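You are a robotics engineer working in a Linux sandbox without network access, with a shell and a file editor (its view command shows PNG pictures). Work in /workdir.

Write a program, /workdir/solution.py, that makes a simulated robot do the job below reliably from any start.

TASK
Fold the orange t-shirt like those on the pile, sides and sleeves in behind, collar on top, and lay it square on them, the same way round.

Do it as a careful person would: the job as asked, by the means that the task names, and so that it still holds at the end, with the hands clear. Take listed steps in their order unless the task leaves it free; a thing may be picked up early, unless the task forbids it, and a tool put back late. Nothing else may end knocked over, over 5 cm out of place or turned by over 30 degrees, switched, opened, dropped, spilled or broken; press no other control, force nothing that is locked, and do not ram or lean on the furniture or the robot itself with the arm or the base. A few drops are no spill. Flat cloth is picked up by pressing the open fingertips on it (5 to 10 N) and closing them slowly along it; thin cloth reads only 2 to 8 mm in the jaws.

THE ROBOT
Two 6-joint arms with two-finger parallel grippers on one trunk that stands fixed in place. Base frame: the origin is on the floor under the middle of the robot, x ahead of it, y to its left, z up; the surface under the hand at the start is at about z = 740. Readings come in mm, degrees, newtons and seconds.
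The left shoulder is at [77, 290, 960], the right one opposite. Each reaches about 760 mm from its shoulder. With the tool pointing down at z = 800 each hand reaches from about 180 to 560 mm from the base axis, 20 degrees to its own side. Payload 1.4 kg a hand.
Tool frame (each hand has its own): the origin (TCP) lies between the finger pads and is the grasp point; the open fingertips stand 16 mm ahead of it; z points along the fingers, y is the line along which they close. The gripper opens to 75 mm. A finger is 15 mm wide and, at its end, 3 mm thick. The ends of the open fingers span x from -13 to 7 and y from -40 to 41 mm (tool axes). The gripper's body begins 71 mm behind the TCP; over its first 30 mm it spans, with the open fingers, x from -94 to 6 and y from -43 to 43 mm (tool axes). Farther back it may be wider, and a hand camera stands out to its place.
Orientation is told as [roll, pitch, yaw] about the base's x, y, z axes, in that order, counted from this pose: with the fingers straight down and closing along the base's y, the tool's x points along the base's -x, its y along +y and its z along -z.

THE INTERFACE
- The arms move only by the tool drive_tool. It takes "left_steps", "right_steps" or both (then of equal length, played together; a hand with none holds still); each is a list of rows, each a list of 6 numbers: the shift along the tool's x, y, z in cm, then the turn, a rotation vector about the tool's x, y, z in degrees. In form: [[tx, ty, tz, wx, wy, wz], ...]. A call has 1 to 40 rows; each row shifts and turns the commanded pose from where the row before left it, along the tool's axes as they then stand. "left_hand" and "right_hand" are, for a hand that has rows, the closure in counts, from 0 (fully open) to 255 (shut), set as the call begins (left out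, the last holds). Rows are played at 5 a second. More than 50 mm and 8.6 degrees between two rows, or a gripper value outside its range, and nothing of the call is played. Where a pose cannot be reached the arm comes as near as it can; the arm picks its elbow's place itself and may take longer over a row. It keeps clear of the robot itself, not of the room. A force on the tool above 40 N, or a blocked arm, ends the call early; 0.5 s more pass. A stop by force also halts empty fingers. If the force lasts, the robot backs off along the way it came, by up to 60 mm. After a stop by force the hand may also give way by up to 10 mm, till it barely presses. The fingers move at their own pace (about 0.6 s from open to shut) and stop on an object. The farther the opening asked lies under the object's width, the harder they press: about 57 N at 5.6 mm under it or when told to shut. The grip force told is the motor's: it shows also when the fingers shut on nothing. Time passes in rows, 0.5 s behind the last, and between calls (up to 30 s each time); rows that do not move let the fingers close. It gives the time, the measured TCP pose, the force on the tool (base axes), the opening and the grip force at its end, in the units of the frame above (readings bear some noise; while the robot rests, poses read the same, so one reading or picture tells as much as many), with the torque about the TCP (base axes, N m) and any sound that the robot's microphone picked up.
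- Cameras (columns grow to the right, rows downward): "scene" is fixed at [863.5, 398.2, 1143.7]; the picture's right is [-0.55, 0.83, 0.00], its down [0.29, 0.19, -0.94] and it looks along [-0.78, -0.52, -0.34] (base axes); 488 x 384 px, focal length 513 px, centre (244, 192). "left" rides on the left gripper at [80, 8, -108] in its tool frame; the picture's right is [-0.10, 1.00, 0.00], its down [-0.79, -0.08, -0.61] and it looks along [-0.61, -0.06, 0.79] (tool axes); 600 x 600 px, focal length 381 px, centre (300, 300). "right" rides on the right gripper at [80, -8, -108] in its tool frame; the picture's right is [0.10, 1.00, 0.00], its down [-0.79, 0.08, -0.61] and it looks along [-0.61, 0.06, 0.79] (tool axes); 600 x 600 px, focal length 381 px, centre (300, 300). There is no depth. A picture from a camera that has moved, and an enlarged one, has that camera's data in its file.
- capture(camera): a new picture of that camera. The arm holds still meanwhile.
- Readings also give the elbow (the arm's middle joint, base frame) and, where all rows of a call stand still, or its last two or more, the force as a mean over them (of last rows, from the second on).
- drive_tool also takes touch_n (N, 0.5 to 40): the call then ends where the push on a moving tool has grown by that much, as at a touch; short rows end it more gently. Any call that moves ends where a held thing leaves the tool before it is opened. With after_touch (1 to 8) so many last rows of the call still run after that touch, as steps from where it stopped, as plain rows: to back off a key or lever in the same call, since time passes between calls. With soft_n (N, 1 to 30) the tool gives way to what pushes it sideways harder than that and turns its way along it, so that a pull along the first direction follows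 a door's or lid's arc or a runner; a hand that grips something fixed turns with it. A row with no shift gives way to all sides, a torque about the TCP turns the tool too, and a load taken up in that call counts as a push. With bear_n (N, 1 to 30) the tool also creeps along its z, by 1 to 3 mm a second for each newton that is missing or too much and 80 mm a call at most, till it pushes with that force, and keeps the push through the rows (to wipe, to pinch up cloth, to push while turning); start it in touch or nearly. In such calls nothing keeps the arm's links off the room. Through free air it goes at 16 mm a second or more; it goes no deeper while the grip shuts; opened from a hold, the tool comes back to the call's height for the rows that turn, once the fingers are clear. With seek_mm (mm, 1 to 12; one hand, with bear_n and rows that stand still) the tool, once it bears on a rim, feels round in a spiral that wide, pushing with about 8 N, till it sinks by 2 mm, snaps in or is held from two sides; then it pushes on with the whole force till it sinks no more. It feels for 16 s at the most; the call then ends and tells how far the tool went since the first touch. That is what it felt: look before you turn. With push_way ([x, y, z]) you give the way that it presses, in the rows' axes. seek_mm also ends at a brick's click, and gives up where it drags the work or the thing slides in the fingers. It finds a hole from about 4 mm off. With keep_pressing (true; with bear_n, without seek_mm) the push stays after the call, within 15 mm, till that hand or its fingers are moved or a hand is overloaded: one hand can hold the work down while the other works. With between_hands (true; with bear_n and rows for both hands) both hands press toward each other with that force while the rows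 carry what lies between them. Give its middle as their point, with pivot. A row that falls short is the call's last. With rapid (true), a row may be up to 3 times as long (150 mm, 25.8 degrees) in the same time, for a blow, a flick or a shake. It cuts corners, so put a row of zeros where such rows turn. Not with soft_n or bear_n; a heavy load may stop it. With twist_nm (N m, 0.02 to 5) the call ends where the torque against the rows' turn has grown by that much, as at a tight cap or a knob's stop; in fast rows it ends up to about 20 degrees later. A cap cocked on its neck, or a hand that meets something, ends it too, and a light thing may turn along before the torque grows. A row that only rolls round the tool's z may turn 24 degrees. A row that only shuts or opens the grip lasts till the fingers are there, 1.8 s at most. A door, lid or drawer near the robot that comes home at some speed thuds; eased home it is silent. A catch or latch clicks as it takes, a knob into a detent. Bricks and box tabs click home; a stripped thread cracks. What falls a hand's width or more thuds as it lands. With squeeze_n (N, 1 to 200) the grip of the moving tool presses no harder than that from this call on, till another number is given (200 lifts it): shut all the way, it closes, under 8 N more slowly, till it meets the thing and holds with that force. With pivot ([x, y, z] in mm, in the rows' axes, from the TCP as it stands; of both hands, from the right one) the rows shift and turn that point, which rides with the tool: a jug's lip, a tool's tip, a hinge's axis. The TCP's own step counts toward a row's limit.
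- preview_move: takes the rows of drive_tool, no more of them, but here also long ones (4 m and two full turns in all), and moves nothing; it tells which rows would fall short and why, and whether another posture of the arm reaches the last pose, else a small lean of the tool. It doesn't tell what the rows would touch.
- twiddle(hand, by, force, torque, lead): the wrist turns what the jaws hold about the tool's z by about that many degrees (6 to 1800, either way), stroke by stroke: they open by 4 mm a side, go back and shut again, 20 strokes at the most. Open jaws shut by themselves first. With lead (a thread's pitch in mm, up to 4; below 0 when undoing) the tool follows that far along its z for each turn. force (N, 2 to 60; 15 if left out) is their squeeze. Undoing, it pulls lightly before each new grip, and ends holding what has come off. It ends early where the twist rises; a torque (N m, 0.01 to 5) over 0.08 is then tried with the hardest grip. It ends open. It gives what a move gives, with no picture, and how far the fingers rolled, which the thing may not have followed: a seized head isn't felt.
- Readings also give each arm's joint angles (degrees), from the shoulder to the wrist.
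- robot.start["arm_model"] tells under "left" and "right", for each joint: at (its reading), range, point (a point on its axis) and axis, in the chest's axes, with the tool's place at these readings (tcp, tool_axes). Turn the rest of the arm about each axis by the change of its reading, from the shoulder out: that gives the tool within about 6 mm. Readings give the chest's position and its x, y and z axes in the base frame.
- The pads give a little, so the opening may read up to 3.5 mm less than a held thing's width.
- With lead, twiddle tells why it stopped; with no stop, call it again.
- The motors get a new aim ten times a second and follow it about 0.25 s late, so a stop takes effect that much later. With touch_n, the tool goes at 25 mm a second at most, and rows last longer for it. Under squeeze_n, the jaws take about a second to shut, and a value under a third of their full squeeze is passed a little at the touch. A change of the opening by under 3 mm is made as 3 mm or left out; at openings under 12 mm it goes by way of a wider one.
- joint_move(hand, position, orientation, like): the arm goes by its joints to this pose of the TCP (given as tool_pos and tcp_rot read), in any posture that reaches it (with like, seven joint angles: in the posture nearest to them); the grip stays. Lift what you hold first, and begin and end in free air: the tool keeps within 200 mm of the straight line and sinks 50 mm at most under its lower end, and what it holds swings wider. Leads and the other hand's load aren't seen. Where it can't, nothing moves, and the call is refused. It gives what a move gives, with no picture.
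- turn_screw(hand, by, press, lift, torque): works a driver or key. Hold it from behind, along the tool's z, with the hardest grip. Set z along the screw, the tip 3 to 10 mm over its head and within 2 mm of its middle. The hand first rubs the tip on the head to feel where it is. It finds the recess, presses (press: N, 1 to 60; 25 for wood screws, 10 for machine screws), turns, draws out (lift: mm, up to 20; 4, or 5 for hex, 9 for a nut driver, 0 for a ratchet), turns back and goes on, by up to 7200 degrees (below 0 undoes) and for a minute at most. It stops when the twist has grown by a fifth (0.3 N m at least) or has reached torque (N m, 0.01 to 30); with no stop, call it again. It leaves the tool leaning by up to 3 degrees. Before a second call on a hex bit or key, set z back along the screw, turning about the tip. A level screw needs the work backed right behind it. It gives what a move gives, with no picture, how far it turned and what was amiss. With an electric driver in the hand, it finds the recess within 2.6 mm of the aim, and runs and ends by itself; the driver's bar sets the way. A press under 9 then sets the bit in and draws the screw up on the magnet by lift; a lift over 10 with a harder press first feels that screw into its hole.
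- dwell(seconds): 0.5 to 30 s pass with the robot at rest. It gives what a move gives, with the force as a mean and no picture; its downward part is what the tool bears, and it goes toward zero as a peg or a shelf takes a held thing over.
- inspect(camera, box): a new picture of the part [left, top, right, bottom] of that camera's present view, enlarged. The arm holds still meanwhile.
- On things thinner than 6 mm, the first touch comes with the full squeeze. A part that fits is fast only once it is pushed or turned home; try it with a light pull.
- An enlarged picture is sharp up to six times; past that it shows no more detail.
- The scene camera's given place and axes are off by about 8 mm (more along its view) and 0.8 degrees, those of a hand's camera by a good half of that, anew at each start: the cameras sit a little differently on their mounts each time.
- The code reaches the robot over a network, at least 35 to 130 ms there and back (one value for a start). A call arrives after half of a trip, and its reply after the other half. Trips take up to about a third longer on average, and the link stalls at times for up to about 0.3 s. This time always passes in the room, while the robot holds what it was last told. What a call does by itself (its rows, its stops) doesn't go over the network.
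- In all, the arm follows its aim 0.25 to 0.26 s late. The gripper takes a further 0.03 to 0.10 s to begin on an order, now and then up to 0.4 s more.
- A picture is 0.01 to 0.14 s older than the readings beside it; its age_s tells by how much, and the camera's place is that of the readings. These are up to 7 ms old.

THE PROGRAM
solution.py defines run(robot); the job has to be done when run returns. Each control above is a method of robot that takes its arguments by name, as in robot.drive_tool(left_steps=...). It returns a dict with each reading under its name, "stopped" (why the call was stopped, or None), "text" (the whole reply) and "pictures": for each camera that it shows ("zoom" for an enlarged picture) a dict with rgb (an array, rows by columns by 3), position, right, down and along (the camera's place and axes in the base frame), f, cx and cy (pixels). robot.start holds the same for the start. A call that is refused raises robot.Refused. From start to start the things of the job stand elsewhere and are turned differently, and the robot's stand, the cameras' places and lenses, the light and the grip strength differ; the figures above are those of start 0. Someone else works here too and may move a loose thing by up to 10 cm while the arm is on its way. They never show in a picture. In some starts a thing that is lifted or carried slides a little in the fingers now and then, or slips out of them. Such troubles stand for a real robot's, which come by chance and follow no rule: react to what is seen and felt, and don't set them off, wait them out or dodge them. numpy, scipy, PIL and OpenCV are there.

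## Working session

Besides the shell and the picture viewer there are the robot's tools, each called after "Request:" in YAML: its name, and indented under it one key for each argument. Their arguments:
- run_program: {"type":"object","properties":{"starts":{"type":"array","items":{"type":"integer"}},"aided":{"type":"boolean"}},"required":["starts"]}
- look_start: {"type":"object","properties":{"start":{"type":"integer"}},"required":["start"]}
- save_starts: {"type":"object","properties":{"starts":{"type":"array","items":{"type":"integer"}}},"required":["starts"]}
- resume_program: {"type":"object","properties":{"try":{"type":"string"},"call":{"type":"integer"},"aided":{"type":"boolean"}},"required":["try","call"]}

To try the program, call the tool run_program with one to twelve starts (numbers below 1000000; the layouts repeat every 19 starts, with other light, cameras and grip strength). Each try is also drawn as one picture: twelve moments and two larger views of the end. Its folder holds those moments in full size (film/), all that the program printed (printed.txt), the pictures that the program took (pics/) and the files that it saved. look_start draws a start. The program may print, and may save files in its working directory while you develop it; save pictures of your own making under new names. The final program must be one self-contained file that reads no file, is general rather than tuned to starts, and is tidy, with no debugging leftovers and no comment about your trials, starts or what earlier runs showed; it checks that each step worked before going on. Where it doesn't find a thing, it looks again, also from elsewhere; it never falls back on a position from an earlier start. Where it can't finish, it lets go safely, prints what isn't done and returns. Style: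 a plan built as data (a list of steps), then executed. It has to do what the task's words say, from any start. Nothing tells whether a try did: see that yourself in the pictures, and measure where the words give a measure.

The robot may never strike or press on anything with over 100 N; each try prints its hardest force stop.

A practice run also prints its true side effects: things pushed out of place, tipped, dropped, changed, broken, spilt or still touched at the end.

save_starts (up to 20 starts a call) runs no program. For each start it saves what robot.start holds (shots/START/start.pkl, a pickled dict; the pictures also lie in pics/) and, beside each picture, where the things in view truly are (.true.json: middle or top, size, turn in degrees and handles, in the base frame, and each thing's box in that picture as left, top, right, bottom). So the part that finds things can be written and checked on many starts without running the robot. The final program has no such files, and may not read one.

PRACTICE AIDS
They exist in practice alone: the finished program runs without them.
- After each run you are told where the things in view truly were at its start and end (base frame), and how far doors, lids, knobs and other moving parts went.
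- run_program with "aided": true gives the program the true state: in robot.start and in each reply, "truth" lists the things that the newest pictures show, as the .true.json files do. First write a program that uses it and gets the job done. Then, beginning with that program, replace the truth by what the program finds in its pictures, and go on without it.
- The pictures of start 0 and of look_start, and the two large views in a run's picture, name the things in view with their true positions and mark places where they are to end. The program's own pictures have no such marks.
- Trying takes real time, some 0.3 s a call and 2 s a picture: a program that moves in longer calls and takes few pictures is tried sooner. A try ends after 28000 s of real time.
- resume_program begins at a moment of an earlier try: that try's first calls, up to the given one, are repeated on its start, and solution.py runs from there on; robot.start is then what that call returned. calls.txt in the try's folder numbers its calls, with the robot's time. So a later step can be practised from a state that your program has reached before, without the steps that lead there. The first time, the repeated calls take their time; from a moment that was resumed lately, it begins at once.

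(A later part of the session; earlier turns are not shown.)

```bash
cd /workdir; sed -n 1,260p src/job.py
```

```text
# ---------------------------------------------------------------- the folds, as ways for the hands

HELD_EDGE, HANGING_HEIGHT = 406.0, 465.0
FOLD_ENDS = np.array([43.0, 400.0])


def moved(places, shift=0.0, stretch=0.0):
    apart = unit(places["left"] - places["right"]) if stretch else 0.0
    return {hand: place + shift + SIDE[hand] * apart * stretch / 2 for hand, place in places.items()}


def side_fold_way(places, inward, z, sizes=(1.0, 1.0)):
    """Lifts the fold line till the side hangs free, and brings it back so that the side goes under."""
    sizes = dict(zip(places, sizes))
    return [station(places, z, 3)] + [
        station(reachable(moved({hand: places[hand] + inward * shift * sizes[hand] for hand in HANDS}, 0, stretch), z + height),
                {hand: z + height * sizes[hand] for hand in HANDS}, care) for shift, height, stretch, care in
        ((40, 100, 28, 0.3), (150, 188, 42, 0.1), (145, 170, 44, 0.1), (70, 92, 46, 0.3), (-4, 13, 46, 2))]


def carried_fold_way(places, inward, new_places, new_inward, z):
    """The same fold, but the whole shirt is lifted by its line and laid out anew in another place."""
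    sag = norm(new_places["left"] - new_places["right"]) - norm(places["left"] - places["right"])
    stops = ((moved(places, 0, sag - 10), inward, 90, 365), (new_places, new_inward, 365, 365), (new_places, new_inward, 355, 325))
    hanging = [station(reachable(moved(spots, towards * shift, 46), z + height), z + height, 0.05)
               for spots, towards, shift, height in stops]
    return side_fold_way(places, inward, z)[:2] + hanging + side_fold_way(new_places, new_inward, z)[3:]


def spreading_way(frame, width, z):
    """Sets the lower end of the hanging shirt down and draws it out, so that the held edge ends at the frame's hem."""
    line = frame.angle + (90 if frame.up[0] > 0 else -90)
    return [station(reachable(abreast(frame.place([down, 0]), line, width), z + height), z + height, care) for down, height, care in
            ((-50, HANGING_HEIGHT, 0.1), (-45, 415, 0.1), (200, 205, 0.1), (340, 78, 0.3), (HELD_EDGE, 22, 1))]


def half_fold_way(places, z):
    """Lifts the strip by its middle till both halves hang; the growing tilt of the fingers keeps the sleeves in."""
    return [station(moved(places, 0, stretch), z + height, care, tilt)
            for height, stretch, care, tilt in ((0, 0, 6, 44), (110, 6, 2, 58), (265, 10, 2, 74))]


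LAYING = ((14, 268, 1, 76), (14, 246, 1, 76), (10, 220, 1, 76), (95, 140, 1, 70), (170, 64, 1, 52), (207, 26, 1.5, 44))
SWINGING = ((130, 262, 1, 70), (185, 262, 1, 70), (240, 262, 1, 70), (185, 262, 1, 70), (125, 245, 1, 70), (125, 130, 1, 70),
            (164, 64, 1, 52), (198, 26, 1.5, 44))


def laying_way(width, pile, stops):
    """Sets the hanging collar down at the pile's collar and lays the rest toward its other end."""
    return [station(abreast(pile.frame.place([down, pile.box[1].mean()]), pile.frame.angle + 90, width), pile.top + height, care, tilt)
            for down, height, care, tilt in stops]


def reach_at(z):
    return np.interp(z, [762, 770, 790, 810, 850, 900, 1000, 1100, 1250], [662, 690, 700, 728, 760, 776, 776, 762, 705])


def reachable(places, z):
    """The places, moved (together, if that will do) till the hands reach them at that height, clear of the trunk."""
    shifts = grid(np.arange(-240, 241, 6), np.arange(-240, 241, 6))

    def least_shift(spots):
        lacks = [lack for hand, spot in spots.items() for lack in (
            distance(hand, spot + shifts) - reach_at(z), 180 - distance(hand, spot + shifts),
            50 - trunk_distance(at_height(spot + shifts, 860.0)))]
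        return shifts[(8 * np.maximum(lacks, 0).sum(0) + norm(shifts)).argmin()]

    return {hand: place + least_shift({hand: place}) for hand, place in moved(places, least_shift(places)).items()}


def best_frames(angles, margins_of):
    """For each heading the cost and the frame in which a list of margins (mm) is met best; the cheapest first."""
    middles, found = grid(np.arange(260, 600, 10), np.arange(-350, 450, 10)), []
    for angle in angles:
        margins = margins_of(lambda *own: middles + Frame((0, 0), angle, MIDDLE).place(own), angle)
        cost = sum(np.exp(np.minimum(-margin / 14, 30)) for margin in margins)
        found.append((cost.min(), Frame(middles[cost.argmin()], angle, MIDDLE)))
    return sorted(found, key=lambda one: one[0])


def fold_hands(angle):
    """The hands that take a fold line's collar end and hem end, for a shirt with that heading."""
    return HANDS if way(angle)[1] > 0 else HANDS[::-1]


def first_side(angle):
    return 1 if way(angle)[1] > 0 else -1


def fold_places(frame, line, hands):
    """Where those hands take the ends of a fold line, and the direction from it to the shirt's middle."""
    return dict(zip(hands, frame.place(line))), -np.sign(line[0][1]) * frame.left


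def find_work_place(table, pile):
    """The frame in which the shirt is best folded: on the table, off the pile and with all folds in reach."""
    def margins_of(at, angle):
        (upper, lower), first = fold_hands(angle), first_side(angle)
        yield from (pinch_margin(upper, at(45, -76 * first), angle), pinch_margin(lower, at(400, -76 * first), angle),
                    pinch_margin(upper, at(20, 76 * first), angle), at(425, 76 * first)[:, 0] - 212,
                    table.inside(at(400, -76 * first)) - 25, pile.gap(at(212, 0)) - 190, 150 - np.abs(at(212, 0)[:, 1]), 50 - abs(angle))
        for side, hand in zip((1, -1), HANDS):
            yield from (pinch_margin(hand, at(220, 55 * side), angle + 90), table.inside(at(424, 90 * side)) + 22,
                        table.inside(at(20, 90 * side)) + 12, table.inside(at(424, BODY_SIDE * side)) + 70,
                        pile.gap(at(424, 130 * side)), pile.gap(at(424, 90 * side)) - 25, pile.gap(at(15, 90 * side)) - 25,
                        pile.gap(at(280, 130 * side)), pile.gap(at(150, 200 * side)))

    checked = []
    for cost, frame in best_frames(np.r_[-72:-10:8, 16:73:8], margins_of)[:5]:
        side, z = -first_side(frame.angle), pile.bottom
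        ways = (side_fold_way(*fold_places(frame, [[45, 76 * side], [400, 76 * side]], fold_hands(frame.angle)), z),
                half_fold_way({hand: frame.place([220, 55 * SIDE[hand]]) for hand in HANDS}, z))
        try:
            checked.append((cost + sum(Carry(stations, pile.floor).cost for stations in ways) / 3, frame))
        except Trouble:
            continue
    if not checked:
        raise Trouble("there is no place where both hands could fold the shirt")
    return min(checked, key=lambda one: one[0])[1]


def spreading_places(table, pile, width, toward, slant):
    """Frames in which to lay the shirt out, toward the robot or away, with its loose end slanting to a side (or 0)."""
    def margins_of(at, angle):
        for hand in HANDS:
            side = SIDE[hand] if toward else -SIDE[hand]
            first, last = at(-45, side * width / 2), at(HELD_EDGE, side * width / 2)
            yield from (reach_at(pile.bottom + 430) + 10 - distance(hand, first), distance(hand, first) - 170, first[:, 0] - 180,
                        reach_at(pile.bottom + 22) - distance(hand, last), distance(hand, last) - 200, last[:, 0] - 225,
                        pile.gap(last) - 35, pile.gap(at(212, 205 * side)), pile.gap(at(60, 205 * side)),
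                        pile.gap(at(212 + 90 * side, 0)) - 100, table.inside(last) + 10, table.inside(at(20, 90 * side)),
                        pinch_margin(hand, at(30, 130 * side)), 355 * way(angle)[1] * slant - 100 * abs(slant))

    return [frame for _, frame in best_frames(np.arange(-30, 31, 5) + (0 if toward else 180), margins_of)[:5]]


# ---------------------------------------------------------------- the job

class Unseen(Trouble):
    """The shirt is in none of the shots."""


class Job:
    def __init__(self, robot):
        self.rig = Rig(robot)
        self.table = self.pile = self.work_place = self.shirt = None
        self.folded, self.trailing, self.edges_held = [], None, []
        self.on_pile, self.laid, self.leniency = False, False, 1.0

    @property
    def z(self):
        return self.rig.table_z

    # ---- looking

    def survey(self):
        """Looks the table over, calibrates the hands on it and finds the pile and the shirt."""
        rig, shots = self.rig, []
        if not rig.calibration.shots:
            shots += [rig.shot_of(hand, rig.robot.start["pictures"][hand]) for hand in HANDS]
        rig.travel(dict.fromkeys(HANDS, OVERLOOK), FULL_OPENING)
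        shots += [rig.shoot(hand) for hand in HANDS]
        for ahead, aside in ((430, 280), (200, 600), (750, 200)):
            for side in (1, -1):
                shots += look_at(rig, around((ahead, aside * side), 380))
            rig.calibration.refine()
            self.pile = self.pile_in(shots)
            if self.pile:
                break
        else:
            raise Trouble("the pile is not to be seen")
        self.table = Table(shots, self.z)
        self.work_place = find_work_place(self.table, self.pile)

    def pile_in(self, shots):
        """Adds close shots of one patch of cloth after the other, till one of them proves to be the pile."""
        table, view = Table(shots, self.z), TopView(shots, TABLE_CHART, self.z + 35)
        patches = [Cloth(view, mask) for mask in patches_of(view, table)[:3]]
        for patch in sorted(patches, key=lambda cloth: -cloth.print_score):
            close = look_at(self.rig, around(patch.middle, 190))
            shots += close
            try:
                return Pile(close, patch.middle, Table(shots, self.z), self.z)
            except Trouble:
                continue
        return None

    def find_shirt(self):
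        """Looks for the shirt on the table; where it is not there, it lies on the pile and is taken off again."""
        if not self.on_pile:
            with contextlib.suppress(Unseen):
                return self.look(self.work_place.place(MIDDLE), 300)
        self.on_pile = False
        self.fetch(self.pile.frame.place(grid([120, 185], [-45, 0, 45])), self.pile.top + 12)

    def shirt_in(self, shots, chart):
        view = TopView(shots, chart, self.z + 6 + 4 * len(self.folded), self.pile.corners(9))
        masks = [mask for mask in patches_of(view, self.table) if cv2.erode(mask.astype(np.uint8), disc(26 / chart.step)).any()]
        if not masks:
            raise Unseen("the shirt is not to be seen")
        return Cloth(view, masks[0], self.folded)

    def look(self, centre, radius):
        """Finds the shirt about that place, with more shots for as long as a part of its rim is out of sight."""
        shots, wanted, self.shirt = [], around(centre, radius), None
        for elsewhere in ((430, 300), (430, -300), (650, 0), None):
            shots += look_at(self.rig, wanted)
            self.pile.follow(shots[-2:])
            try:
                rough = self.shirt_in(shots, TABLE_CHART)
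            except Unseen:
                if elsewhere is None:
                    raise
                wanted = around(elsewhere, 380)
                continue
            self.shirt = self.shirt_in(shots, chart_around(rough.middle, 400))
            unseen = self.shirt.unseen_rim()
            unseen = unseen[(self.table.inside(unseen) > 12) & (self.pile.gap(unseen) > 45)]
            if len(unseen) < 3:
                return
            wanted = np.vstack([around(spot, 70)[::5] for spot in unseen[::len(unseen) // 6 + 1]])

    # ---- spreading the shirt out

    def in_the_open(self, places, margin):
        return (self.table.inside(places) > margin) & (self.pile.gap(places) > margin + 21)

    def line_is_flat(self, side):
        """Whether the shirt has its full length that far from its middle, as far as the table shows it."""
        collar, hem = self.shirt.ends(side)
        hem_shows = self.in_the_open(self.shirt.frame.place([np.nan_to_num(hem), side]), 6)
        return bool(abs(collar - np.interp(abs(side), *OUTLINE[:5].T[::-1])) < 20
                    and abs(hem - SHIRT_LENGTH - 4) < (24 if hem_shows else 45))

    def band_is_flat(self):
        """Whether the middle band of the shirt, which will show in the end, lies flat with its front up."""
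        return bool(self.shirt and self.shirt.frame and all(map(self.line_is_flat, (-56, 0, 56)))
                    and np.all(np.abs(self.shirt.print_offset) < [25, 20]))

    def side_is_spread(self, side, least=120):
        shows = {down: self.in_the_open(self.shirt.frame.place([down, 130 * side]), 0) for down in (80, 150, 250, 370)}
        return all(self.shirt.edge(side, down) > (least if shown else least - 22) for down, shown in shows.items())

    def is_spread(self):
        """Whether the shirt lies ready for folding; one lift alone, or a last one by the hem, leaves pleats in it."""
        if len(self.edges_held) < 2 or self.edges_held[-1] == 0 or not self.band_is_flat():
            return False
        first = first_side(self.work_place.angle)
        return self.side_is_spread(first) and self.side_is_spread(-first, 85)

    def heap_floor(self, places):
        """How high the pile, or the shirt while it is crumpled, may reach at these places."""
        shirt = self.shirt
        height = np.interp(shirt.mask.sum() * shirt.chart.step ** 2, [60000, 100000], [38, 0])
        return np.maximum(self.pile.floor(places), self.z + np.minimum(shirt.chart.read(shirt.depth, places), height))

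    def free_rim(self):
        """Places just inside the shirt's rim where the fingers can press on the table."""
        points = self.shirt.inset(18)
        points = points[self.in_the_open(points, 14)]
```

```bash
cd /workdir; sed -n 260,480p src/job.py; cat src/plan.py
```

```text
        points = points[self.in_the_open(points, 14)]
        if not len(points):
            raise Trouble("no part of the shirt lies free on the table")
        return points

    def corner_pairs(self, leading=None, width=150, line=None, limit=np.inf):
        """Places for the hands, the best first: the two corners that lead in a direction, or else the cloth's two ends.

        They lie at least that width apart; with a line, the left hand's place lies that far along it from the other.
        To lead beyond the limit is of no account.
        """
        points = self.free_rim()
        lines = points[:, None] - points
        merit = norm(lines)
        fits = (np.outer(*(pinch_margin(hand, points) > 0 for hand in HANDS)) & (lines[..., 1] > -0.35 * norm(lines))
                & ((norm(lines) if line is None else lines @ line) > width))
        if leading is not None:
            lead = np.minimum(points @ leading, limit)
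            merit = lead[:, None] + lead + 0.8 * np.abs(lines @ across(leading))
            fits &= merit > merit.max(initial=-np.inf) - 120
        for _ in range(6):
            if fits.any():
                pair = points[list(np.unravel_index(np.where(fits, merit + 0.05 * lines[..., 1], -np.inf).argmax(), fits.shape))]
                fits &= ~np.outer(*(norm(points - place) < 25 for place in pair))
                yield dict(zip(HANDS, pair))

    def holds(self):
        """Edges of the shirt with places for the hands, the best first: its sides (1 and -1) and its hem (0) take turns."""
        frame, first = self.shirt.frame, first_side(self.work_place.angle)
        if frame:
            easier, used = 1 if frame.left[1] > 0 else -1, self.edges_held[-2:] or self.folded[:1]
            for edge in [edge for edge in (first * easier, -first * easier, 0) if edge not in used] + [0]:
                pairs = (self.corner_pairs(edge * frame.left, 220, first * frame.up, edge * frame.left @ frame.origin + 128)
                         if edge else self.corner_pairs(-frame.up))
                yield from ((edge, places) for places in pairs)
        if self.trailing is not None:
            for leading in (self.trailing, across(self.trailing), -across(self.trailing)):
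                yield from ((None, places) for places in self.corner_pairs(leading, width=240))
        yield from ((None, places) for places in self.corner_pairs())

    def pull_taut(self, stop):
        """Moves the hands apart till the cloth pulls on them, and gives the width at which it just hangs straight."""
        rig = self.rig
        widths = np.arange(stop[4], 640, 35)
        carry = Carry([np.r_[stop[:4], width, stop[5:]] for width in widths], self.pile.floor, 90, HANDS, rig.held(HANDS))
        for index, width in enumerate(widths):
            if index:
                carry.go_to(rig, index)
            pull = (rig.force("right") - rig.force("left"))[:2] @ way(stop[3]) / 2
            if pull > 2.6:
                break
        return width - min(45, 9 * max(pull - 1.5, 0))

    def spread(self):
        """Takes the shirt up by two corners, lets it hang and lays it out with its print on top."""
        rig, shirt, z = self.rig, self.shirt, self.z
        above = np.array([430.0, self.work_place.place(MIDDLE)[1] / 2])
        for edge, places in self.holds():
            hanging = abreast(above, 90, norm(places["left"] - places["right"]) - 20)
            try:
                carry = Carry([station(places, z, 1), station(places, z + 150, 0.1), station(hanging, z + HANGING_HEIGHT, 0.5)],
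                              self.heap_floor, 90)
                break
            except Trouble:
                continue
        else:
            return self.fetch(self.free_rim(), z)
        self.edges_held.append(edge)
        self.folded, self.trailing = [], None
        top_faces_away = (carry.stations[0, :2] - shirt.middle) @ across(way(carry.stations[0, 3])) > 0
        carry.pick_up(rig, 38)
        carry.go_to(rig, -1)
        width = self.pull_taut(carry.stations[-1])
        frames = spreading_places(self.table, self.pile, width, top_faces_away == shirt.front_up,
                                  first_side(self.work_place.angle) * (edge == 0))
        hanging = station(abreast(above, 90, width), z + HANGING_HEIGHT)
        carry = first_carry(([hanging] + spreading_way(frame, width, z) for frame in frames), self.pile.floor, 90, HANDS, rig.held(HANDS))
        carry.lay_down(rig, 30)
        first, last = carry.stations[[1, -1], :2]
        self.trailing = unit(first - last)
        self.look(last + 200 * self.trailing, 320)

    # ---- folding

    def sides_are_folded(self, count):
        def is_right(side):
            if side not in self.folded:
                return self.side_is_spread(side)
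            return all(abs(self.shirt.edge(side, down) - STRIP_SIDE) < 22 for down in range(60, 390, 40))

        return len(self.folded) == count and self.band_is_flat() and is_right(1) and is_right(-1)

    def fold_first_side(self):
        """Folds a side, with its sleeve, in behind while it takes the shirt to the work place."""
        side, half = first_side(self.work_place.angle), self.pile.size[1] / 2
        if abs(wrap(self.shirt.frame.angle - self.work_place.angle)) > 105:
            return self.spread()
        self.tuck_under(side, [half - 20 + side * np.clip(self.shirt.print_offset[1], -6, 6), half - 17], self.work_place)

    def fold_second_side(self):
        side, width = -self.folded[0], self.pile.size[1]
        self.tuck_under(side, [width - less - np.mean([self.shirt.edge(-side, down) for down in downs])
                               for less, downs in ((26, (70, 110, 150)), (26, (290, 330, 370)))])

    def tuck_under(self, side, outs, new_frame=None):
        """Folds a side under, along a line that lies that far out at the collar and at the hem."""
        hands, outs = fold_hands(self.work_place.angle), side * np.array(outs)
        ends = np.array([self.shirt.ends(out)[end] for end, out in enumerate(outs)]) + [22, -24]

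        def way_from(insets):
            here = fold_places(self.shirt.frame, np.c_[ends + insets, outs], hands)
            if new_frame is None:
                return side_fold_way(*here, self.z, (1.06, 0.76))
            return carried_fold_way(*here, *fold_places(new_frame, np.c_[FOLD_ENDS + insets, outs], hands), self.z)

        try:
            if not np.all(np.abs(ends - FOLD_ENDS) < 45):
                raise Trouble("the fold line is not laid out")
            carry = first_carry(map(way_from, ((0, 0), (18, 0), (0, -18), (36, 0), (0, -36))), self.pile.floor)
        except Trouble:
            return self.spread()
        carry.pick_up(self.rig, 44)
        self.trailing, self.edges_held = None, []
        carry.lay_down(self.rig, 20)
        self.folded = [side] if new_frame else [-side, side]
        self.look((new_frame or self.shirt.frame).place(MIDDLE), 290)

    def half_fold_carry(self):
        """The way from the strip's middle to the pile, and whether the pile is so far off that it takes a swing."""
        shirt, pile = self.shirt, self.pile
        down = shirt.ends(0)[0] - OUTLINE[0, 0] + pile.size[0] + 2
        for inset, stops in ((36, LAYING), (30, LAYING), (24, LAYING), (24, SWINGING)):
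            places = {hand: shirt.frame.place([down, SIDE[hand] * (shirt.edge(SIDE[hand], down) - inset)]) for hand in HANDS}
            lift, swings = half_fold_way(places, self.z), stops is SWINGING
            try:
                return Carry(lift + laying_way(lift[-1][4] - 8 * swings, pile, stops), pile.floor, rapid=swings * (len(stops) + 1)), swings
            except Trouble:
                continue
        raise Trouble("the hands cannot take the shirt to the pile")

    def fold_and_lay(self):
        """Lifts the strip by its middle, so that the lower half goes behind, and lays it on the pile."""
        rig = self.rig
        self.pile = Pile(look_at(rig, around(self.pile.middle, 190)), self.pile.middle, self.table, self.z)
        carry, swings = self.half_fold_carry()
        carry.pick_up(rig, 68)
        if min(map(rig.width, HANDS)) < ALL_LAYERS:
            raise Trouble("the hands have not got all layers of the shirt")
        self.folded, self.shirt = [], None
        carry.go_to(rig, 2, 140)
        carry.go_to(rig, 3 if swings else 4, 140)
        carry.trim(rig)
        if swings:
            rig.robot.dwell(seconds=1.5)
            carry.swing_to(rig, -3)
        carry.lay_down(rig)
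        self.on_pile = True
        self.laid = max(self.faults()) < self.leniency
        self.leniency += 0.08

    def faults(self):
        """How the shirt on the pile differs from a neat one, each measure as a share of what may pass."""
        pile = self.pile
        shots = [shot for side in (-55, 55) for shot in look_at(self.rig, around(pile.middle + side * pile.frame.left, 135))]
        height, frame = locate_print(shots, pile.middle, pile.top + 30)
        if frame is None:
            return [np.inf]
        view = TopView(shots, chart_around(pile.middle, 260), pile.top + 18)
        rim = rim_of(patches_of(view, self.table)[0], view.chart)[0]
        collar, chest = pile.frame.own(frame.place([OUTLINE[0], PRINT_MIDDLE])) - [OUTLINE[0], PRINT_MIDDLE]
        return np.abs([(height - pile.top - 27) / 16, wrap(frame.angle - pile.frame.angle) / 8, collar[1] / 20,
                       chest[1] / 20, (chest[0] + 8) / 20, pile.gap(rim).max() / 20])

    # ---- after trouble

    def fetch(self, points, z):
        """Takes the shirt by one of these points with one hand, where both cannot get at it."""
        merits = {hand: np.minimum(pinch_margin(hand, points), 40) * 5 + norm(points - points.mean(0)) for hand in HANDS}
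        hand = max(HANDS, key=lambda one: merits[one].max())
        place = points[merits[hand].argmax()]
        Carry([station({hand: place}, z + height) for height in (0, 60)], self.pile.floor, 0, (hand,)).pick_up(self.rig, 40)
        self.draw_out(hand)

    def draw_out(self, hand):
        """Lays what one hand holds out in a line across the work place."""
        rig, middle = self.rig, self.work_place.place(MIDDLE)
        place, onward = pose_of(hand, rig.joints(hand))[0], way(62 * SIDE[hand])
        stops = [(place[:2], place[2] - self.z + 10), (place[:2], 380), (middle - 230 * onward, 500),
                 (middle - 230 * onward, 440), (middle, 220), (middle + 240 * onward, 30)]
        self.folded, self.trailing = [], None
        Carry([station(reachable({hand: spot}, self.z + height), self.z + height) for spot, height in stops],
              self.pile.floor, 0, (hand,), rig.held((hand,))).lay_down(rig, 36)
        self.look(middle, 340)

    def let_go(self, hands=HANDS):
        rig = self.rig
        rig.set_fingers(hands, 36)
        lifted = {hand: shifted(hand, rig.joints(hand), 50 * UP) for hand in hands}
        if all(slack(joints) > 0 for joints in lifted.values()):
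            rig.follow({hand: joints[None] for hand, joints in lifted.items()})

    def recover(self):
        """Puts down whatever the hands still hold, and looks again."""
        rig = self.rig
        holding = [hand for hand in HANDS[::-1] if holds_cloth(rig, hand) and rig.tip(hand)[2] > self.z + 40][:1]
        self.let_go([hand for hand in HANDS if hand not in holding])
        if holding:
            rig.travel({OTHER[holding[0]]: PARKED})
            self.draw_out(holding[0])
        elif self.work_place:
            self.look(self.work_place.place(MIDDLE), 340)

    def attempt(self, action):
        """Does a step; whatever goes wrong in it, the hands are to get free again."""
        for next_action in (action, Job.recover, Job.recover, Job.let_go):
            try:
                return next_action(self)
            except Exception as trouble:
                print("Trouble:", trouble)
                self.shirt = None

# ---------------------------------------------------------------- the plan

Step = collections.namedtuple("Step", "aim action is_done tries")

PLAN = [
    Step("find the pile", Job.survey, lambda job: job.work_place is not None, 3),
    Step("find the shirt", Job.find_shirt, lambda job: job.shirt is not None, 10),
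    Step("spread the shirt out, print up", Job.spread, Job.is_spread, 30),
    Step("fold one side and its sleeve in behind", Job.fold_first_side, lambda job: job.sides_are_folded(1), 12),
    Step("fold the other side and its sleeve in behind", Job.fold_second_side, lambda job: job.sides_are_folded(2), 9),
    Step("fold it in half and lay it square on the pile", Job.fold_and_lay, lambda job: job.laid, 5),
]


def run(robot):
    """Always goes on from the last step whose result is there to be seen."""
    job, tries = Job(robot), collections.Counter()
    while True:
        left = list(itertools.takewhile(lambda step: not step.is_done(job), PLAN[::-1]))[::-1]
        if not left or any(tries[step] >= step.tries for step in left):
            break
        tries[left[0]] += 1
        job.attempt(left[0].action)
    print("Not done: " + "; ".join(step.aim for step in left) if left else "The shirt lies folded on the pile.")
```

```bash
cd /workdir; cat dev/mk.sh; cat dev/harness.py; cat dev/hooks.py; cat dev/r1.py
```

```text
cd /workdir; cat src/kin.py src/cal.py src/rig.py src/look.py src/shirt.py src/carry.py src/job.py src/plan.py dev/harness.py dev/hooks.py - > solution.py

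# ---- dev harness
import pickle,time,os,traceback,builtins
np.set_printoptions(suppress=True,linewidth=200,precision=1)
_T0=time.time(); _N=[0]; _TAG=['']; _RIG=[None]
def log(*a):
    with open('log.txt','a') as f: builtins.print(*a,file=f)
def tag(t): _TAG[0]=t; log('##',t)
def stance_of(hand, joints):
    place, axes = pose_of(hand, joints)
    yaw = heading(axes[:, 1]) - 90.0
    yaw = outward(hand, place) + wrap(yaw - outward(hand, place))
    return np.r_[place, yaw, math.degrees(math.atan2(axes[:2, 2] @ way(yaw), -axes[2, 2]))]
class Spy:
    def __init__(s,robot):
        s.r=robot;s.Refused=robot.Refused;s.start=robot.start;s.last=robot.start;s.calls=0;s.tr=None;s.note(s.start)
    def note(s,r):
        for t in r.get('truth') or []:
            if t['name'].startswith('orange'): s.tr=t
    def drive_tool(s,**k):
        r=s.r.drive_tool(**k);s.last=r;s.calls+=1;s.note(r)
        o=f"{s.calls} real {time.time()-_T0:.0f} sim {r['time_s']} {(r['stopped'] or '')[:90]}"
        for h in HANDS:
            if h+'_steps' in k:
                g=_RIG[0];g.reply=r
                o+=f" | {h[0]}{len(k[h+'_steps'])} {np.round(stance_of(h,g.corrected(h,g.read_joints(h)))).astype(int)} miss {np.round(pose_of(h,g.joints(h))[0]-g.tip(h)).astype(int)} F {g.force(h)} w {g.width(h)}"
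        log(o,*[f'{a}={b}' for a,b in k.items() if a[:4] not in('left','righ')],*[f'{a}: {b}' for a,b in r.items() if not a.startswith(('left_','right_','chest')) and 'joints allow' not in a and a not in('stopped','text','time_s','truth','pictures')])
        return r
    def keep(s,r,cam,key):
        s.calls+=1;s.note(r)
        return r
    def capture(s,camera): return s.keep(s.r.capture(camera=camera),camera,camera)
    def inspect(s,camera,box): return s.keep(s.r.inspect(camera=camera,box=box),camera,'zoom')
    def joint_move(s,**k):
        r=s.r.joint_move(**k);s.last=r;s.calls+=1;s.note(r);log(s.calls,'joint_move',r['time_s'],r[k['hand']+'_tool_pos'],k);return r
    def dwell(s,**k):
        r=s.r.dwell(**k);s.last=r;s.calls+=1;s.note(r);return r
_V=[0]
def show(im,name=''):
    cv2.imwrite(f'view_{_V[0]:02d}_{name}.png',im[:,:,::-1]);_V[0]+=1
# ---- dev hooks
START=int(os.getcwd().split('start')[-1].split('_')[0]) if 'start' in os.getcwd() else 0
VAR=START//19
class _P(pickle.Pickler):
    def persistent_id(s,o):
        if isinstance(o,type) and globals().get(o.__name__) is o and o.__module__==Rig.__module__: return ('cls',o.__name__)
        if isinstance(o,(Spy,Grain)): return ('none',)
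class _U(pickle.Unpickler):
    def persistent_load(s,p): return globals()[p[1]] if p[0]=='cls' else None
def dump(o,f):
    import gzip
    with gzip.open(f,'wb',1) as g: _P(g).dump(o)
def undump(f):
    import gzip
    return _U(gzip.open(f)).load()
def save(job):
    r=job.rig.robot;c=job.rig.calibration;keep=[(s.rgb,s.clear) for s in c.shots];rp=job.rig.reply;job.rig.reply={k:v for k,v in rp.items() if k!='pictures'}
    for s in c.shots: s.rgb=None
    dump((job,r.calls,r.tr),f'state_{r.calls:03d}.pkl');job.rig.reply=rp
    for s,k in zip(c.shots,keep): s.rgb=k[0]
def load_state(run,call):
    job,calls,tr=undump(f'/workdir/runs/{run}/state_{call:03d}.pkl');c=job.rig.calibration
    for s in c.shots: s.rgb=cv2.imread(s.file)
    c.grains=[Grain(s,c.table_z) for s in c.shots];return job,calls,tr
def resume(robot,run,call,folded=None):
    job,calls,tr=load_state(run,call);robot=job.rig.robot=Spy(robot);robot.calls=calls;robot.tr=tr;_RIG[0]=job.rig;_JOB[0]=job;job.folded=folded or job.folded;return job
_JOB=[None]
def hook(cls,name):
    def deco(f):
        old=getattr(cls,name);setattr(cls,name,lambda *a,**k:f(old,*a,**k))
    return deco
@hook(Rig,'shot_of')
def _(old,s,h,p):
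    x=old(s,h,p);x.file=os.path.abspath(f'shot_{len(s.calibration.shots):03d}.png');cv2.imwrite(x.file,x.rgb);return x
@hook(Job,'__init__')
def _(old,s,robot):
    old(s,Spy(robot));_RIG[0]=s.rig;_JOB[0]=s
def draw(job,view,frame=None,name=''):
    im=view.rgb.copy();ch=view.chart;t=job.rig.robot.tr
    for p in grid(range(0,1000,100),range(-800,800,100)): cv2.drawMarker(im,tuple(ch.pixel(p).astype(int).tolist()),(0,0,255) if p[0]==500 and p[1]==0 else (0,0,0),0,8,2)
    if frame is not None: cv2.polylines(im,[ch.pixel(frame.place(OUTLINE)).astype(np.int32)],True,(0,0,255),1)
    if job.pile: cv2.polylines(im,[ch.pixel(job.pile.corners(0)[[0,1,3,2]]).astype(np.int32)],True,(255,255,0),1)
    if t:
        for i,p in enumerate(t['own_corners']+[t['neck']]): cv2.putText(im,'hHsSn'[i],tuple((ch.pixel(p)+[-5,5]).astype(int).tolist()),0,.6,(255,255,255),2)
    show(im,f'{job.rig.robot.calls}{name}')
@hook(Job,'look')
def _(old,s,*a):
    old(s,*a);c=s.shirt;t=s.rig.robot.tr or {}
    log('LOOK',s.rig.robot.calls,_TAG[0][2:8],'mid',*((c.frame.place(MIDDLE),round(c.frame.angle)) if c.frame else (c.middle,)),'front',int(c.front_up),'print',round(c.print_score,2),'open',t.get('lies_open'),'top',t.get('top_z'),'held',s.edges_held[-1:],'band',int(s.band_is_flat()),
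        *(['\n  ends',*[c.ends(b).round() for b in(-68,-54,0,54,68)],'edges',*[c.span(c.frame,1,a).round() for a in range(60,410,80)],'pr',c.frame.own(c.print_frame.place(PRINT_MIDDLE))] if c.frame else []))
    draw(s,c.view,c.frame,_TAG[0][2:8]);save(s)
@hook(Job,'survey')
def _(old,s):
    try: old(s)
    finally:
        p=s.pile
        if p: log('PILE',p.middle,p.frame.angle,p.box.ravel(),round(p.top,1),'table',round(s.z,1),'WORK',*((s.work_place.place(MIDDLE),s.work_place.angle) if s.work_place else ()))
        if not s.shirt: save(s)
@hook(Carry,'pick_up')
def _(old,s,rig,*op):
    log('CARRY cost',round(float(s.cost),1),s.pinches)
    for i in s.marks: log('   ',*[np.round(stance_of(h,t[i])).astype(int) for h,t in s.tracks.items()])
    old(s,rig,*op);log('PICKED',[rig.width(h) for h in s.tracks])
def peek(rig,cams=('scene',)):
    for c in cams: show(rig.robot.capture(camera=c)['pictures'][c]['rgb'],'p'+c[0])
def final_view(job):
    draw(job,TopView(job.final,chart_around(job.pile.middle,200,.5),job.pile.top+12),None,'final');log('FINAL',job.rig.robot.tr)
def print(*a,**k): builtins.print(*a,**k);a and str(a[0]).startswith(('Trouble','Not done','The shirt')) and log('TROUBLE',*a,*[traceback.format_exc() for e in a if isinstance(e,Exception) and not isinstance(e,Trouble)])
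def go(job,limit=9,until=None,secs=1e9):
    for _ in range(limit):
        left=list(itertools.takewhile(lambda step: not step.is_done(job), PLAN[::-1]))[::-1]
        if not left or left[0].action is until: return True
        name=left[0].action.__name__
        if time.time()-_T0>secs+{'fold_second_side':120,'fold_and_lay':300}.get(name,0): return
        tag(f"  {name.replace('fold_','').ljust(6,'_')} real {time.time()-_T0:.0f}")
        job.attempt(getattr(Job,name))
_la=look_at
_SH=[]
def look_at(rig,places):
    r=_la(rig,places);_SH.extend(r);return r
@hook(Job,'faults')
def _(old,s):
    _SH.clear();r=old(s);shots=list(_SH)
    p=s.pile;h,f=locate_print(shots,p.middle,p.top+30);v=TopView(shots,chart_around(p.middle,260),p.top+18);rim=rim_of(patches_of(v,s.table)[0],v.chart)[0];o=p.frame.own(rim)
    log('PACKET',round(max(r),2),'rise',round(h-p.top),*((p.frame.own(f.place(PRINT_MIDDLE))-PRINT_MIDDLE,wrap(f.angle-p.frame.angle)) if f else ()),'out',round(p.gap(rim).max()),'collar/right',p.box[:,0]-o.min(0),'fold/left',o.max(0)-p.box[:,1])
    s.final=shots;final_view(s);save(s);return r
RUN=int(os.path.basename(os.getcwd())[:3]) if 'start' in os.getcwd() else 0
_ps=press_and_shut
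def press_and_shut(rig,goals,opening):
    _ps(rig,goals,opening);log('PINCH',opening,*[f'{h[0]}{rig.width(h)}' for h in goals])
LAYS=[0]
@hook(Job,'fold_and_lay')
def _(old,s):
    global ROLL_GATE
    ROLL_GATE=20*((START+LAYS[0])%2);log('GATE',ROLL_GATE)
    old(s);s.laid=False;LAYS[0]+=1
def run(robot):
    job=Job(robot)
    go(job,40,secs=1700)
    while LAYS[0]<(2 if time.time()-_T0<1900 or LAYS[0] and not job.on_pile else 1) and time.time()-_T0<3300:
        if go(job,1): break
```

```bash
cd /workdir; awk '/^def run/{c++} c>=2' runs/030_start1/solution.py | tail -80; tail -70 runs/030_start1/solution.py | head -5; cat dev/fake.py | head -60
```

```text
def run(robot):
    job=Job(robot);job.attempt(Job.survey);rig,p=job.rig,job.pile;h='right'
    far=START%19==1
    tests=[((40,10,44),),((0,10,44),),((0,15,44),),((40,15,44),)][VAR] if far else [((75,6,31),(75,6,44),(75,6,55),(0,6,55)),((75,12,44),(75,12,55),(75,6,-30),(0,6,44))][VAR]
    for n,(op,N,lean) in enumerate(tests):
        f=p.frame;m=p.middle
        a=f.place([188,52] if far else [112,0]);b=a+60*(unit(f.left-0.6*f.up) if far else -f.up*(-1)**(n+1))
        t=np.array([joints_for(h,np.r_[q,job.z+z],attitude(outward(h,a),lean)) for q,z in((a,100),(a,42),(b,42),(b,100))])
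        log(t.round())
        rig.travel({'left':PARKED,h:t[0]},op)
        rig.follow({h:shifted(h,t[1],12*UP)[None]})
        try:
            rig.follow({h:pressed(h,t[1],N)[None]},100)
            qs=np.array([pressed(h,q,N) for q in through(t[1:3],6)[1:]])
            for k in range(3): rig.follow({h:qs[2*k:2*k+2]},40)
        except Trouble as e: print('Trouble',e)
        rig.follow({h:t[[2,3]]})
        p=Pile(look_at(rig,around(p.middle,190)),p.middle,job.table,job.z);log('PILE',(op,N,lean),p.middle-m,p.frame.angle,p.box.ravel())
    c.grains=[Grain(s,c.table_z) for s in c.shots];return job,calls,tr
def resume(robot,run,call,folded=None):
    job,calls,tr=load_state(run,call);robot=job.rig.robot=Spy(robot);robot.calls=calls;robot.tr=tr;_RIG[0]=job.rig;_JOB[0]=job;job.folded=folded or job.folded;return job
_JOB=[None]
def hook(cls,name):
# offline: work places for all layouts
import os;os.chdir('/tmp')
exec(open('/workdir/solution.py').read());log=print
L={0:(463,-353,1,215),2:(513,-203,1,265),3:(463,-253,1,215),6:(463,-203,1,215),9:(513,-303,1,265),10:(463,-303,1,215),16:(513,-253,1,265),1:(789,-134,46,204),17:(718,-205,46,104),15:(612,113,46,259),11:(148,-577,-44,259)}
def scene_of(k):
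    x,y,a,e=L[k];p=Pile.__new__(Pile);p.frame=Frame((x,y),a,(112,0));p.box=np.array([[0,225.],[-92,92]]);p.top,p.bottom=776,740
    t=Table.__new__(Table);t.depth=TABLE_CHART.places()@way(a-1)-e;return t,p
def tile(ims,C,name='a'):
    ims=list(ims);H=max(i.shape[0] for i in ims);W=max(i.shape[1] for i in ims)
    ims=[cv2.copyMakeBorder(i if i.ndim==3 else np.dstack([i]*3),0,H-i.shape[0]+2,0,W-i.shape[1]+2,cv2.BORDER_CONSTANT) for i in ims]
    while len(ims)%C: ims.append(ims[0]*0)
    cv2.imwrite(f'/workdir/pics/{name}.png',np.vstack([np.hstack(ims[i:i+C]) for i in range(0,len(ims),C)])[:,:,::-1])
def fr(f): return f'{f.place(MIDDLE).round().astype(int)}@{f.angle:.0f}'
def cost(*a):
    try: c=Carry(*a);return f'{c.cost:.0f}'+'s'*(len(c.pinches)-1)
    except Trouble as e: return f'<{e}>'
if __name__=='__main__':
  for k in L:
    t,p=scene_of(k);t0=time.time()
    try: f=find_work_place(t,p)
    except Trouble as e: print(k,e);continue
    print(k,'work',fr(f),round(time.time()-t0,1),end=' ');H=fold_hands(f.angle)
    pl={h:f.place([220,56*SIDE[h]]) for h in HANDS};st=half_fold_way(pl,740);s1=first_side(f.angle)
    ln=lambda f,s:fold_places(f,[[45,76*s],[400,76*s]],H)
    print('x2',cost(side_fold_way(*ln(f,-s1),740),p.floor),'x3',cost(st,p.floor),cost(st+laying_way(st[-1][4],p),p.floor))
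    tp=turning_place(t,p,s1);print('   turn',fr(tp))
    for tw in(0,1):
        for w,nh in((250,None),(450,None),(260,H)):
            g=spreading_places(t,p,w,tw,nh)[0];sw=[station(abreast(np.array([430,50]),90,w),1205)]+spreading_way(g,w,740)
            print('    ',['away','toward'][tw],w,fr(g),cost(sw,p.floor,90,HANDS,{h:joints_for(h,np.array([430,50+SIDE[h]*w/2,1205]),attitude(0,55)) for h in HANDS}),*(['x1']+[cost(carried_fold_way(*ln(a,s),*ln(b,s),740,248+abs(76*s)),p.floor)[:45] for a,b,s in([(g,f,s1)] if tw else [(g,tp,1.66*s1),(tp,f,s1)])] if nh else []),end='')
        print()
```

```bash
cd /workdir; for d in runs/030_start* runs/029_start*; do echo $d; grep PILE $d/log.txt; done; grep -A9 -B1 '^\[\[' runs/030_start20/log.txt | cut -c1-160 | head -30; tail -12 runs/030_start20/log.txt | cut -c1-170
```

```text
runs/030_start0
PILE [ 468.4 -340.4] 3.5 [  2.  224.5 -92.3  91.3] 775.5 table 740.1 WORK [470. 110.] 16.0
PILE (75, 6, 31) [38.2 -2.6] 3.5 [  5.  226.5 -92.3  91. ]
PILE (75, 6, 44) [-17.3  -1.3] 2.0 [  5.  223.5 -91.   90. ]
PILE (75, 6, 55) [5.7 0.4] 2.0 [  5.  223.5 -91.   91.3]
PILE (0, 6, 55) [-2.   0.9] 2.0 [  4.5 223.5 -90.3  91.7]
runs/030_start1
PILE [ 775.9 -141.6] 47.0 [  3.5 222.  -91.3  90.3] 775.9 table 739.6 WORK [500. 150.] 16.0
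PILE (40, 10, 44) [2.  5.5] 47.0 [  6.5 223.5 -90.   89.7]
runs/030_start19
PILE [ 466.7 -345.5] 3.5 [  2.5 225.  -92.7  92.3] 775.2 table 739.9 WORK [470. 110.] 16.0
PILE (75, 12, 44) [11.4  1. ] 3.5 [  2.5 226.5 -92.7  92.3]
PILE (75, 12, 55) [-0.8 -0. ] 3.5 [  3.5 226.  -91.   90.7]
PILE (75, 6, -30) [-0.1  1. ] 3.5 [  4.  226.  -91.3  91. ]
PILE (0, 6, 44) [-19.8   0.4] 3.5 [  3.5 222.  -91.3  91.7]
runs/030_start20
PILE [ 777.9 -139.6] 47.0 [  5.  224.5 -91.7  90.3] 776.3 table 739.3 WORK [500. 150.] 16.0
PILE (0, 10, 44) [-2.   3.5] 47.0 [  6.  224.  -90.7  90.3]
runs/030_start39
PILE [ 781.3 -141.2] 47.0 [  4.  224.  -91.7  91.3] 777.3 table 740.9 WORK [500. 150.] 16.0
PILE (0, 15, 44) [-1.9  5.1] 47.0 [  4.5 224.5 -91.   91.3]
runs/030_start58
PILE [ 783.5 -139.7] 47.0 [  2.5 224.5 -92.7  92.7] 774.7 table 739.8 WORK [500. 150.] 16.0
PILE (40, 15, 44) [-1.3  6.7] 47.0 [  3.5 226.5 -92.   92.3]
runs/029_start0
PILE [ 468.6 -340.6] 3.5 [  1.  224.  -90.7  92.3] 774.5 table 739.3 WORK [470. 110.] 16.0
PILE [ 464.8 -290.8] 6.0
runs/029_start1
PILE [ 774.8 -138.2] 47.0 [  5.5 220.5 -89.7  88.3] 779.8 table 740.0 WORK [500. 150.] 16.0
PILE [ 774.8 -138.2] 47.0
runs/029_start19
PILE [ 468.2 -341.5] 3.5 [  3.  225.5 -91.7  92. ] 776.3 table 740.1 WORK [470. 110.] 16.0
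PILE [ 462.9 -281.1] 3.5
runs/029_start20
PILE [ 781.5 -138. ] 47.0 [  3.5 226.5 -91.7  92. ] 774.6 table 739.8 WORK [500. 150.] 16.0
PILE [ 781.5 -138. ] 47.0
runs/029_start38
PILE [ 468.3 -338. ] 3.5 [  4.5 223.5 -90.3  90.7] 776.4 table 739.2 WORK [470. 110.] 16.0
PILE [ 466.1 -283. ] 6.0
runs/029_start39
PILE [ 771.5 -133.3] 47.0 [  6.5 223.  -89.   89.3] 778.0 table 741.4 WORK [500. 150.] 16.0
PILE [ 771.5 -133.3] 47.0
PILE [ 777.9 -139.6] 47.0 [  5.  224.5 -91.7  90.3] 776.3 table 739.3 WORK [500. 150.] 16.0
[[13. 61. 50. 25. 90.  0.]
 [13. 65. 55. 16. 90.  0.]
 [16. 52. 81.  3. 92.  2.]
 [16. 46. 78. 12. 92.  2.]]
16 real 46 sim 29.3  | l30 [ 132  495 1061   70   24] miss [0 2 0] F [1.1 1.  0.3] w 0.0 | r30 [ 688 -155  841   13   44] miss [ 1 -2 -1] F [0.8 0.6 0.6] w 0.0
17 real 47 sim 30.3  | r2 [ 689 -156  797   13   44] miss [ 0 -2 -4] F [-0.5  0.   0.8] w 0.0
18 real 49 sim 31.7  | r4 [ 685 -156  778   13   43] miss [-23  -7 -49] F [-3.4 -1.4  8.2] w 0.0
19 real 50 sim 32.9  | r3 [ 683 -152  780   13   47] miss [-38  -7 -49] F [ 2.4 -0.7  4.8] w 0.0
20 real 52 sim 34.1  | r3 [ 664 -147  780   13   47] miss [-38  -8 -46] F [2.3 0.3 6.3] w 0.0
21 real 54 sim 35.3  | r3 [ 618 -151  745   13   41] miss [-14  -1  -8] F [2.8 0.6 2. ] w 0.0
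 [13. 65. 55. 16. 90.  0.]
 [16. 52. 81.  3. 92.  2.]
 [16. 46. 78. 12. 92.  2.]]
16 real 46 sim 29.3  | l30 [ 132  495 1061   70   24] miss [0 2 0] F [1.1 1.  0.3] w 0.0 | r30 [ 688 -155  841   13   44] miss [ 1 -2 -1] F [0.8 0.6 0.6] w 0.0
17 real 47 sim 30.3  | r2 [ 689 -156  797   13   44] miss [ 0 -2 -4] F [-0.5  0.   0.8] w 0.0
18 real 49 sim 31.7  | r4 [ 685 -156  778   13   43] miss [-23  -7 -49] F [-3.4 -1.4  8.2] w 0.0
19 real 50 sim 32.9  | r3 [ 683 -152  780   13   47] miss [-38  -7 -49] F [ 2.4 -0.7  4.8] w 0.0
20 real 52 sim 34.1  | r3 [ 664 -147  780   13   47] miss [-38  -8 -46] F [2.3 0.3 6.3] w 0.0
21 real 54 sim 35.3  | r3 [ 618 -151  745   13   41] miss [-14  -1  -8] F [2.8 0.6 2. ] w 0.0
22 real 55 sim 36.5  | r3 [ 631 -145  834   13   44] miss [0 0 5] F [-1.4 -1.8 -1. ] w 0.0
23 real 57 sim 40.6  | l17 [ 343  135 1357   81  -55] miss [-2  0  0] F [-0.3  0.3 -2.6] w 75.0 | r17 [ 477 -278 1262 -128  -53] miss [-2  3 -3] F [ 1.2  0.  -0.4] w 75.0
PILE (0, 10, 44) [-2.   3.5] 47.0 [  6.  224.  -90.7  90.3]
```

```bash
cd /workdir; tail -22 runs/029_start0/solution.py 2>/dev/null || ls runs | grep 029; ls runs/035_start1029; cat shots/1/pics/*scene*.true.json | head -c 1800
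```

```text
def go(job,limit=9,until=None):
    for _ in range(limit):
        left=list(itertools.takewhile(lambda step: not step.is_done(job), PLAN[::-1]))[::-1]
        if not left or left[0].action is until: return True
        name=left[0].action.__name__
        tag(f"  {name.replace('fold_','').ljust(6,'_')} real {time.time()-_T0:.0f}")
        job.attempt(getattr(Job,name))
def run(robot):
    job=Job(robot);job.attempt(Job.survey);rig,p=job.rig,job.pile
    f=p.frame;N=(5,9,15)[VAR%3];far=START%19==1
    a=f.place([170,20] if far else [112,0]);b=a+80*(unit(f.left-0.6*f.up) if far else f.left)
    yaw=outward('right',a)
    tr,c=plan_tracks({'right':np.array([np.r_[q,job.z+h,yaw,3] for q,h in((a,100),(a,42),(b,42),(b,100))])},p.floor)
    rig.travel({'left':PARKED,'right':tr['right'][0]},75);t=tr['right'];h='right'
    rig.follow({h:shifted(h,t[1],12*UP)[None]})
    try:
        rig.follow({h:pressed(h,t[1],N)[None]},40)
        qs=np.array([pressed(h,q,N) for q in through(t[1:3],6)[1:]])
        for k in range(3): rig.follow({h:qs[2*k:2*k+2]},40)
    except Trouble as e: print('Trouble',e)
    rig.follow({h:t[[3]]})
    p.follow(look_at(rig,around(p.middle,190)));log('PILE',p.middle,p.frame.angle)
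calls.txt
film
film.png
log.txt
pics
printed.txt
shot_001.png
shot_002.png
shot_003.png
shot_004.png
shot_005.png
shot_006.png
shot_007.png
shot_008.png
shot_009.png
shot_010.png
shot_011.png
shot_012.png
shot_013.png
shot_014.png
shot_015.png
shot_016.png
shot_017.png
shot_018.png
shot_019.png
shot_020.png
shot_021.png
shot_022.png
shot_023.png
shot_024.png
shot_025.png
shot_026.png
solution.py
state_012.pkl
state_015.pkl
state_029.pkl
state_045.pkl
state_057.pkl
state_068.pkl
state_092.pkl
view_00_15find_s.png
view_01_29spread.png
view_02_45spread.png
view_03_57first_.png
view_04_68second.png
view_05_92final.png
{"time_s": 0.0, "things": [{"name": "orange t-shirt", "centre": [482.0, 164.0, 766.0], "corners": [[530.0, 76.0, 771.0], [605.0, 220.0, 747.0], [394.0, 238.0, 748.0], [406.0, 75.0, 745.0]], "top_z": 813.0, "own_corners": [[495.0, 178.0, 741.0], [429.0, 169.0, 741.0], [387.0, 162.0, 745.0], [576.0, 196.0, 741.0]], "lies_open": 0.24, "neck": [376.0, 208.0, 741.0], "box": [211, 270, 369, 355]}]}
```

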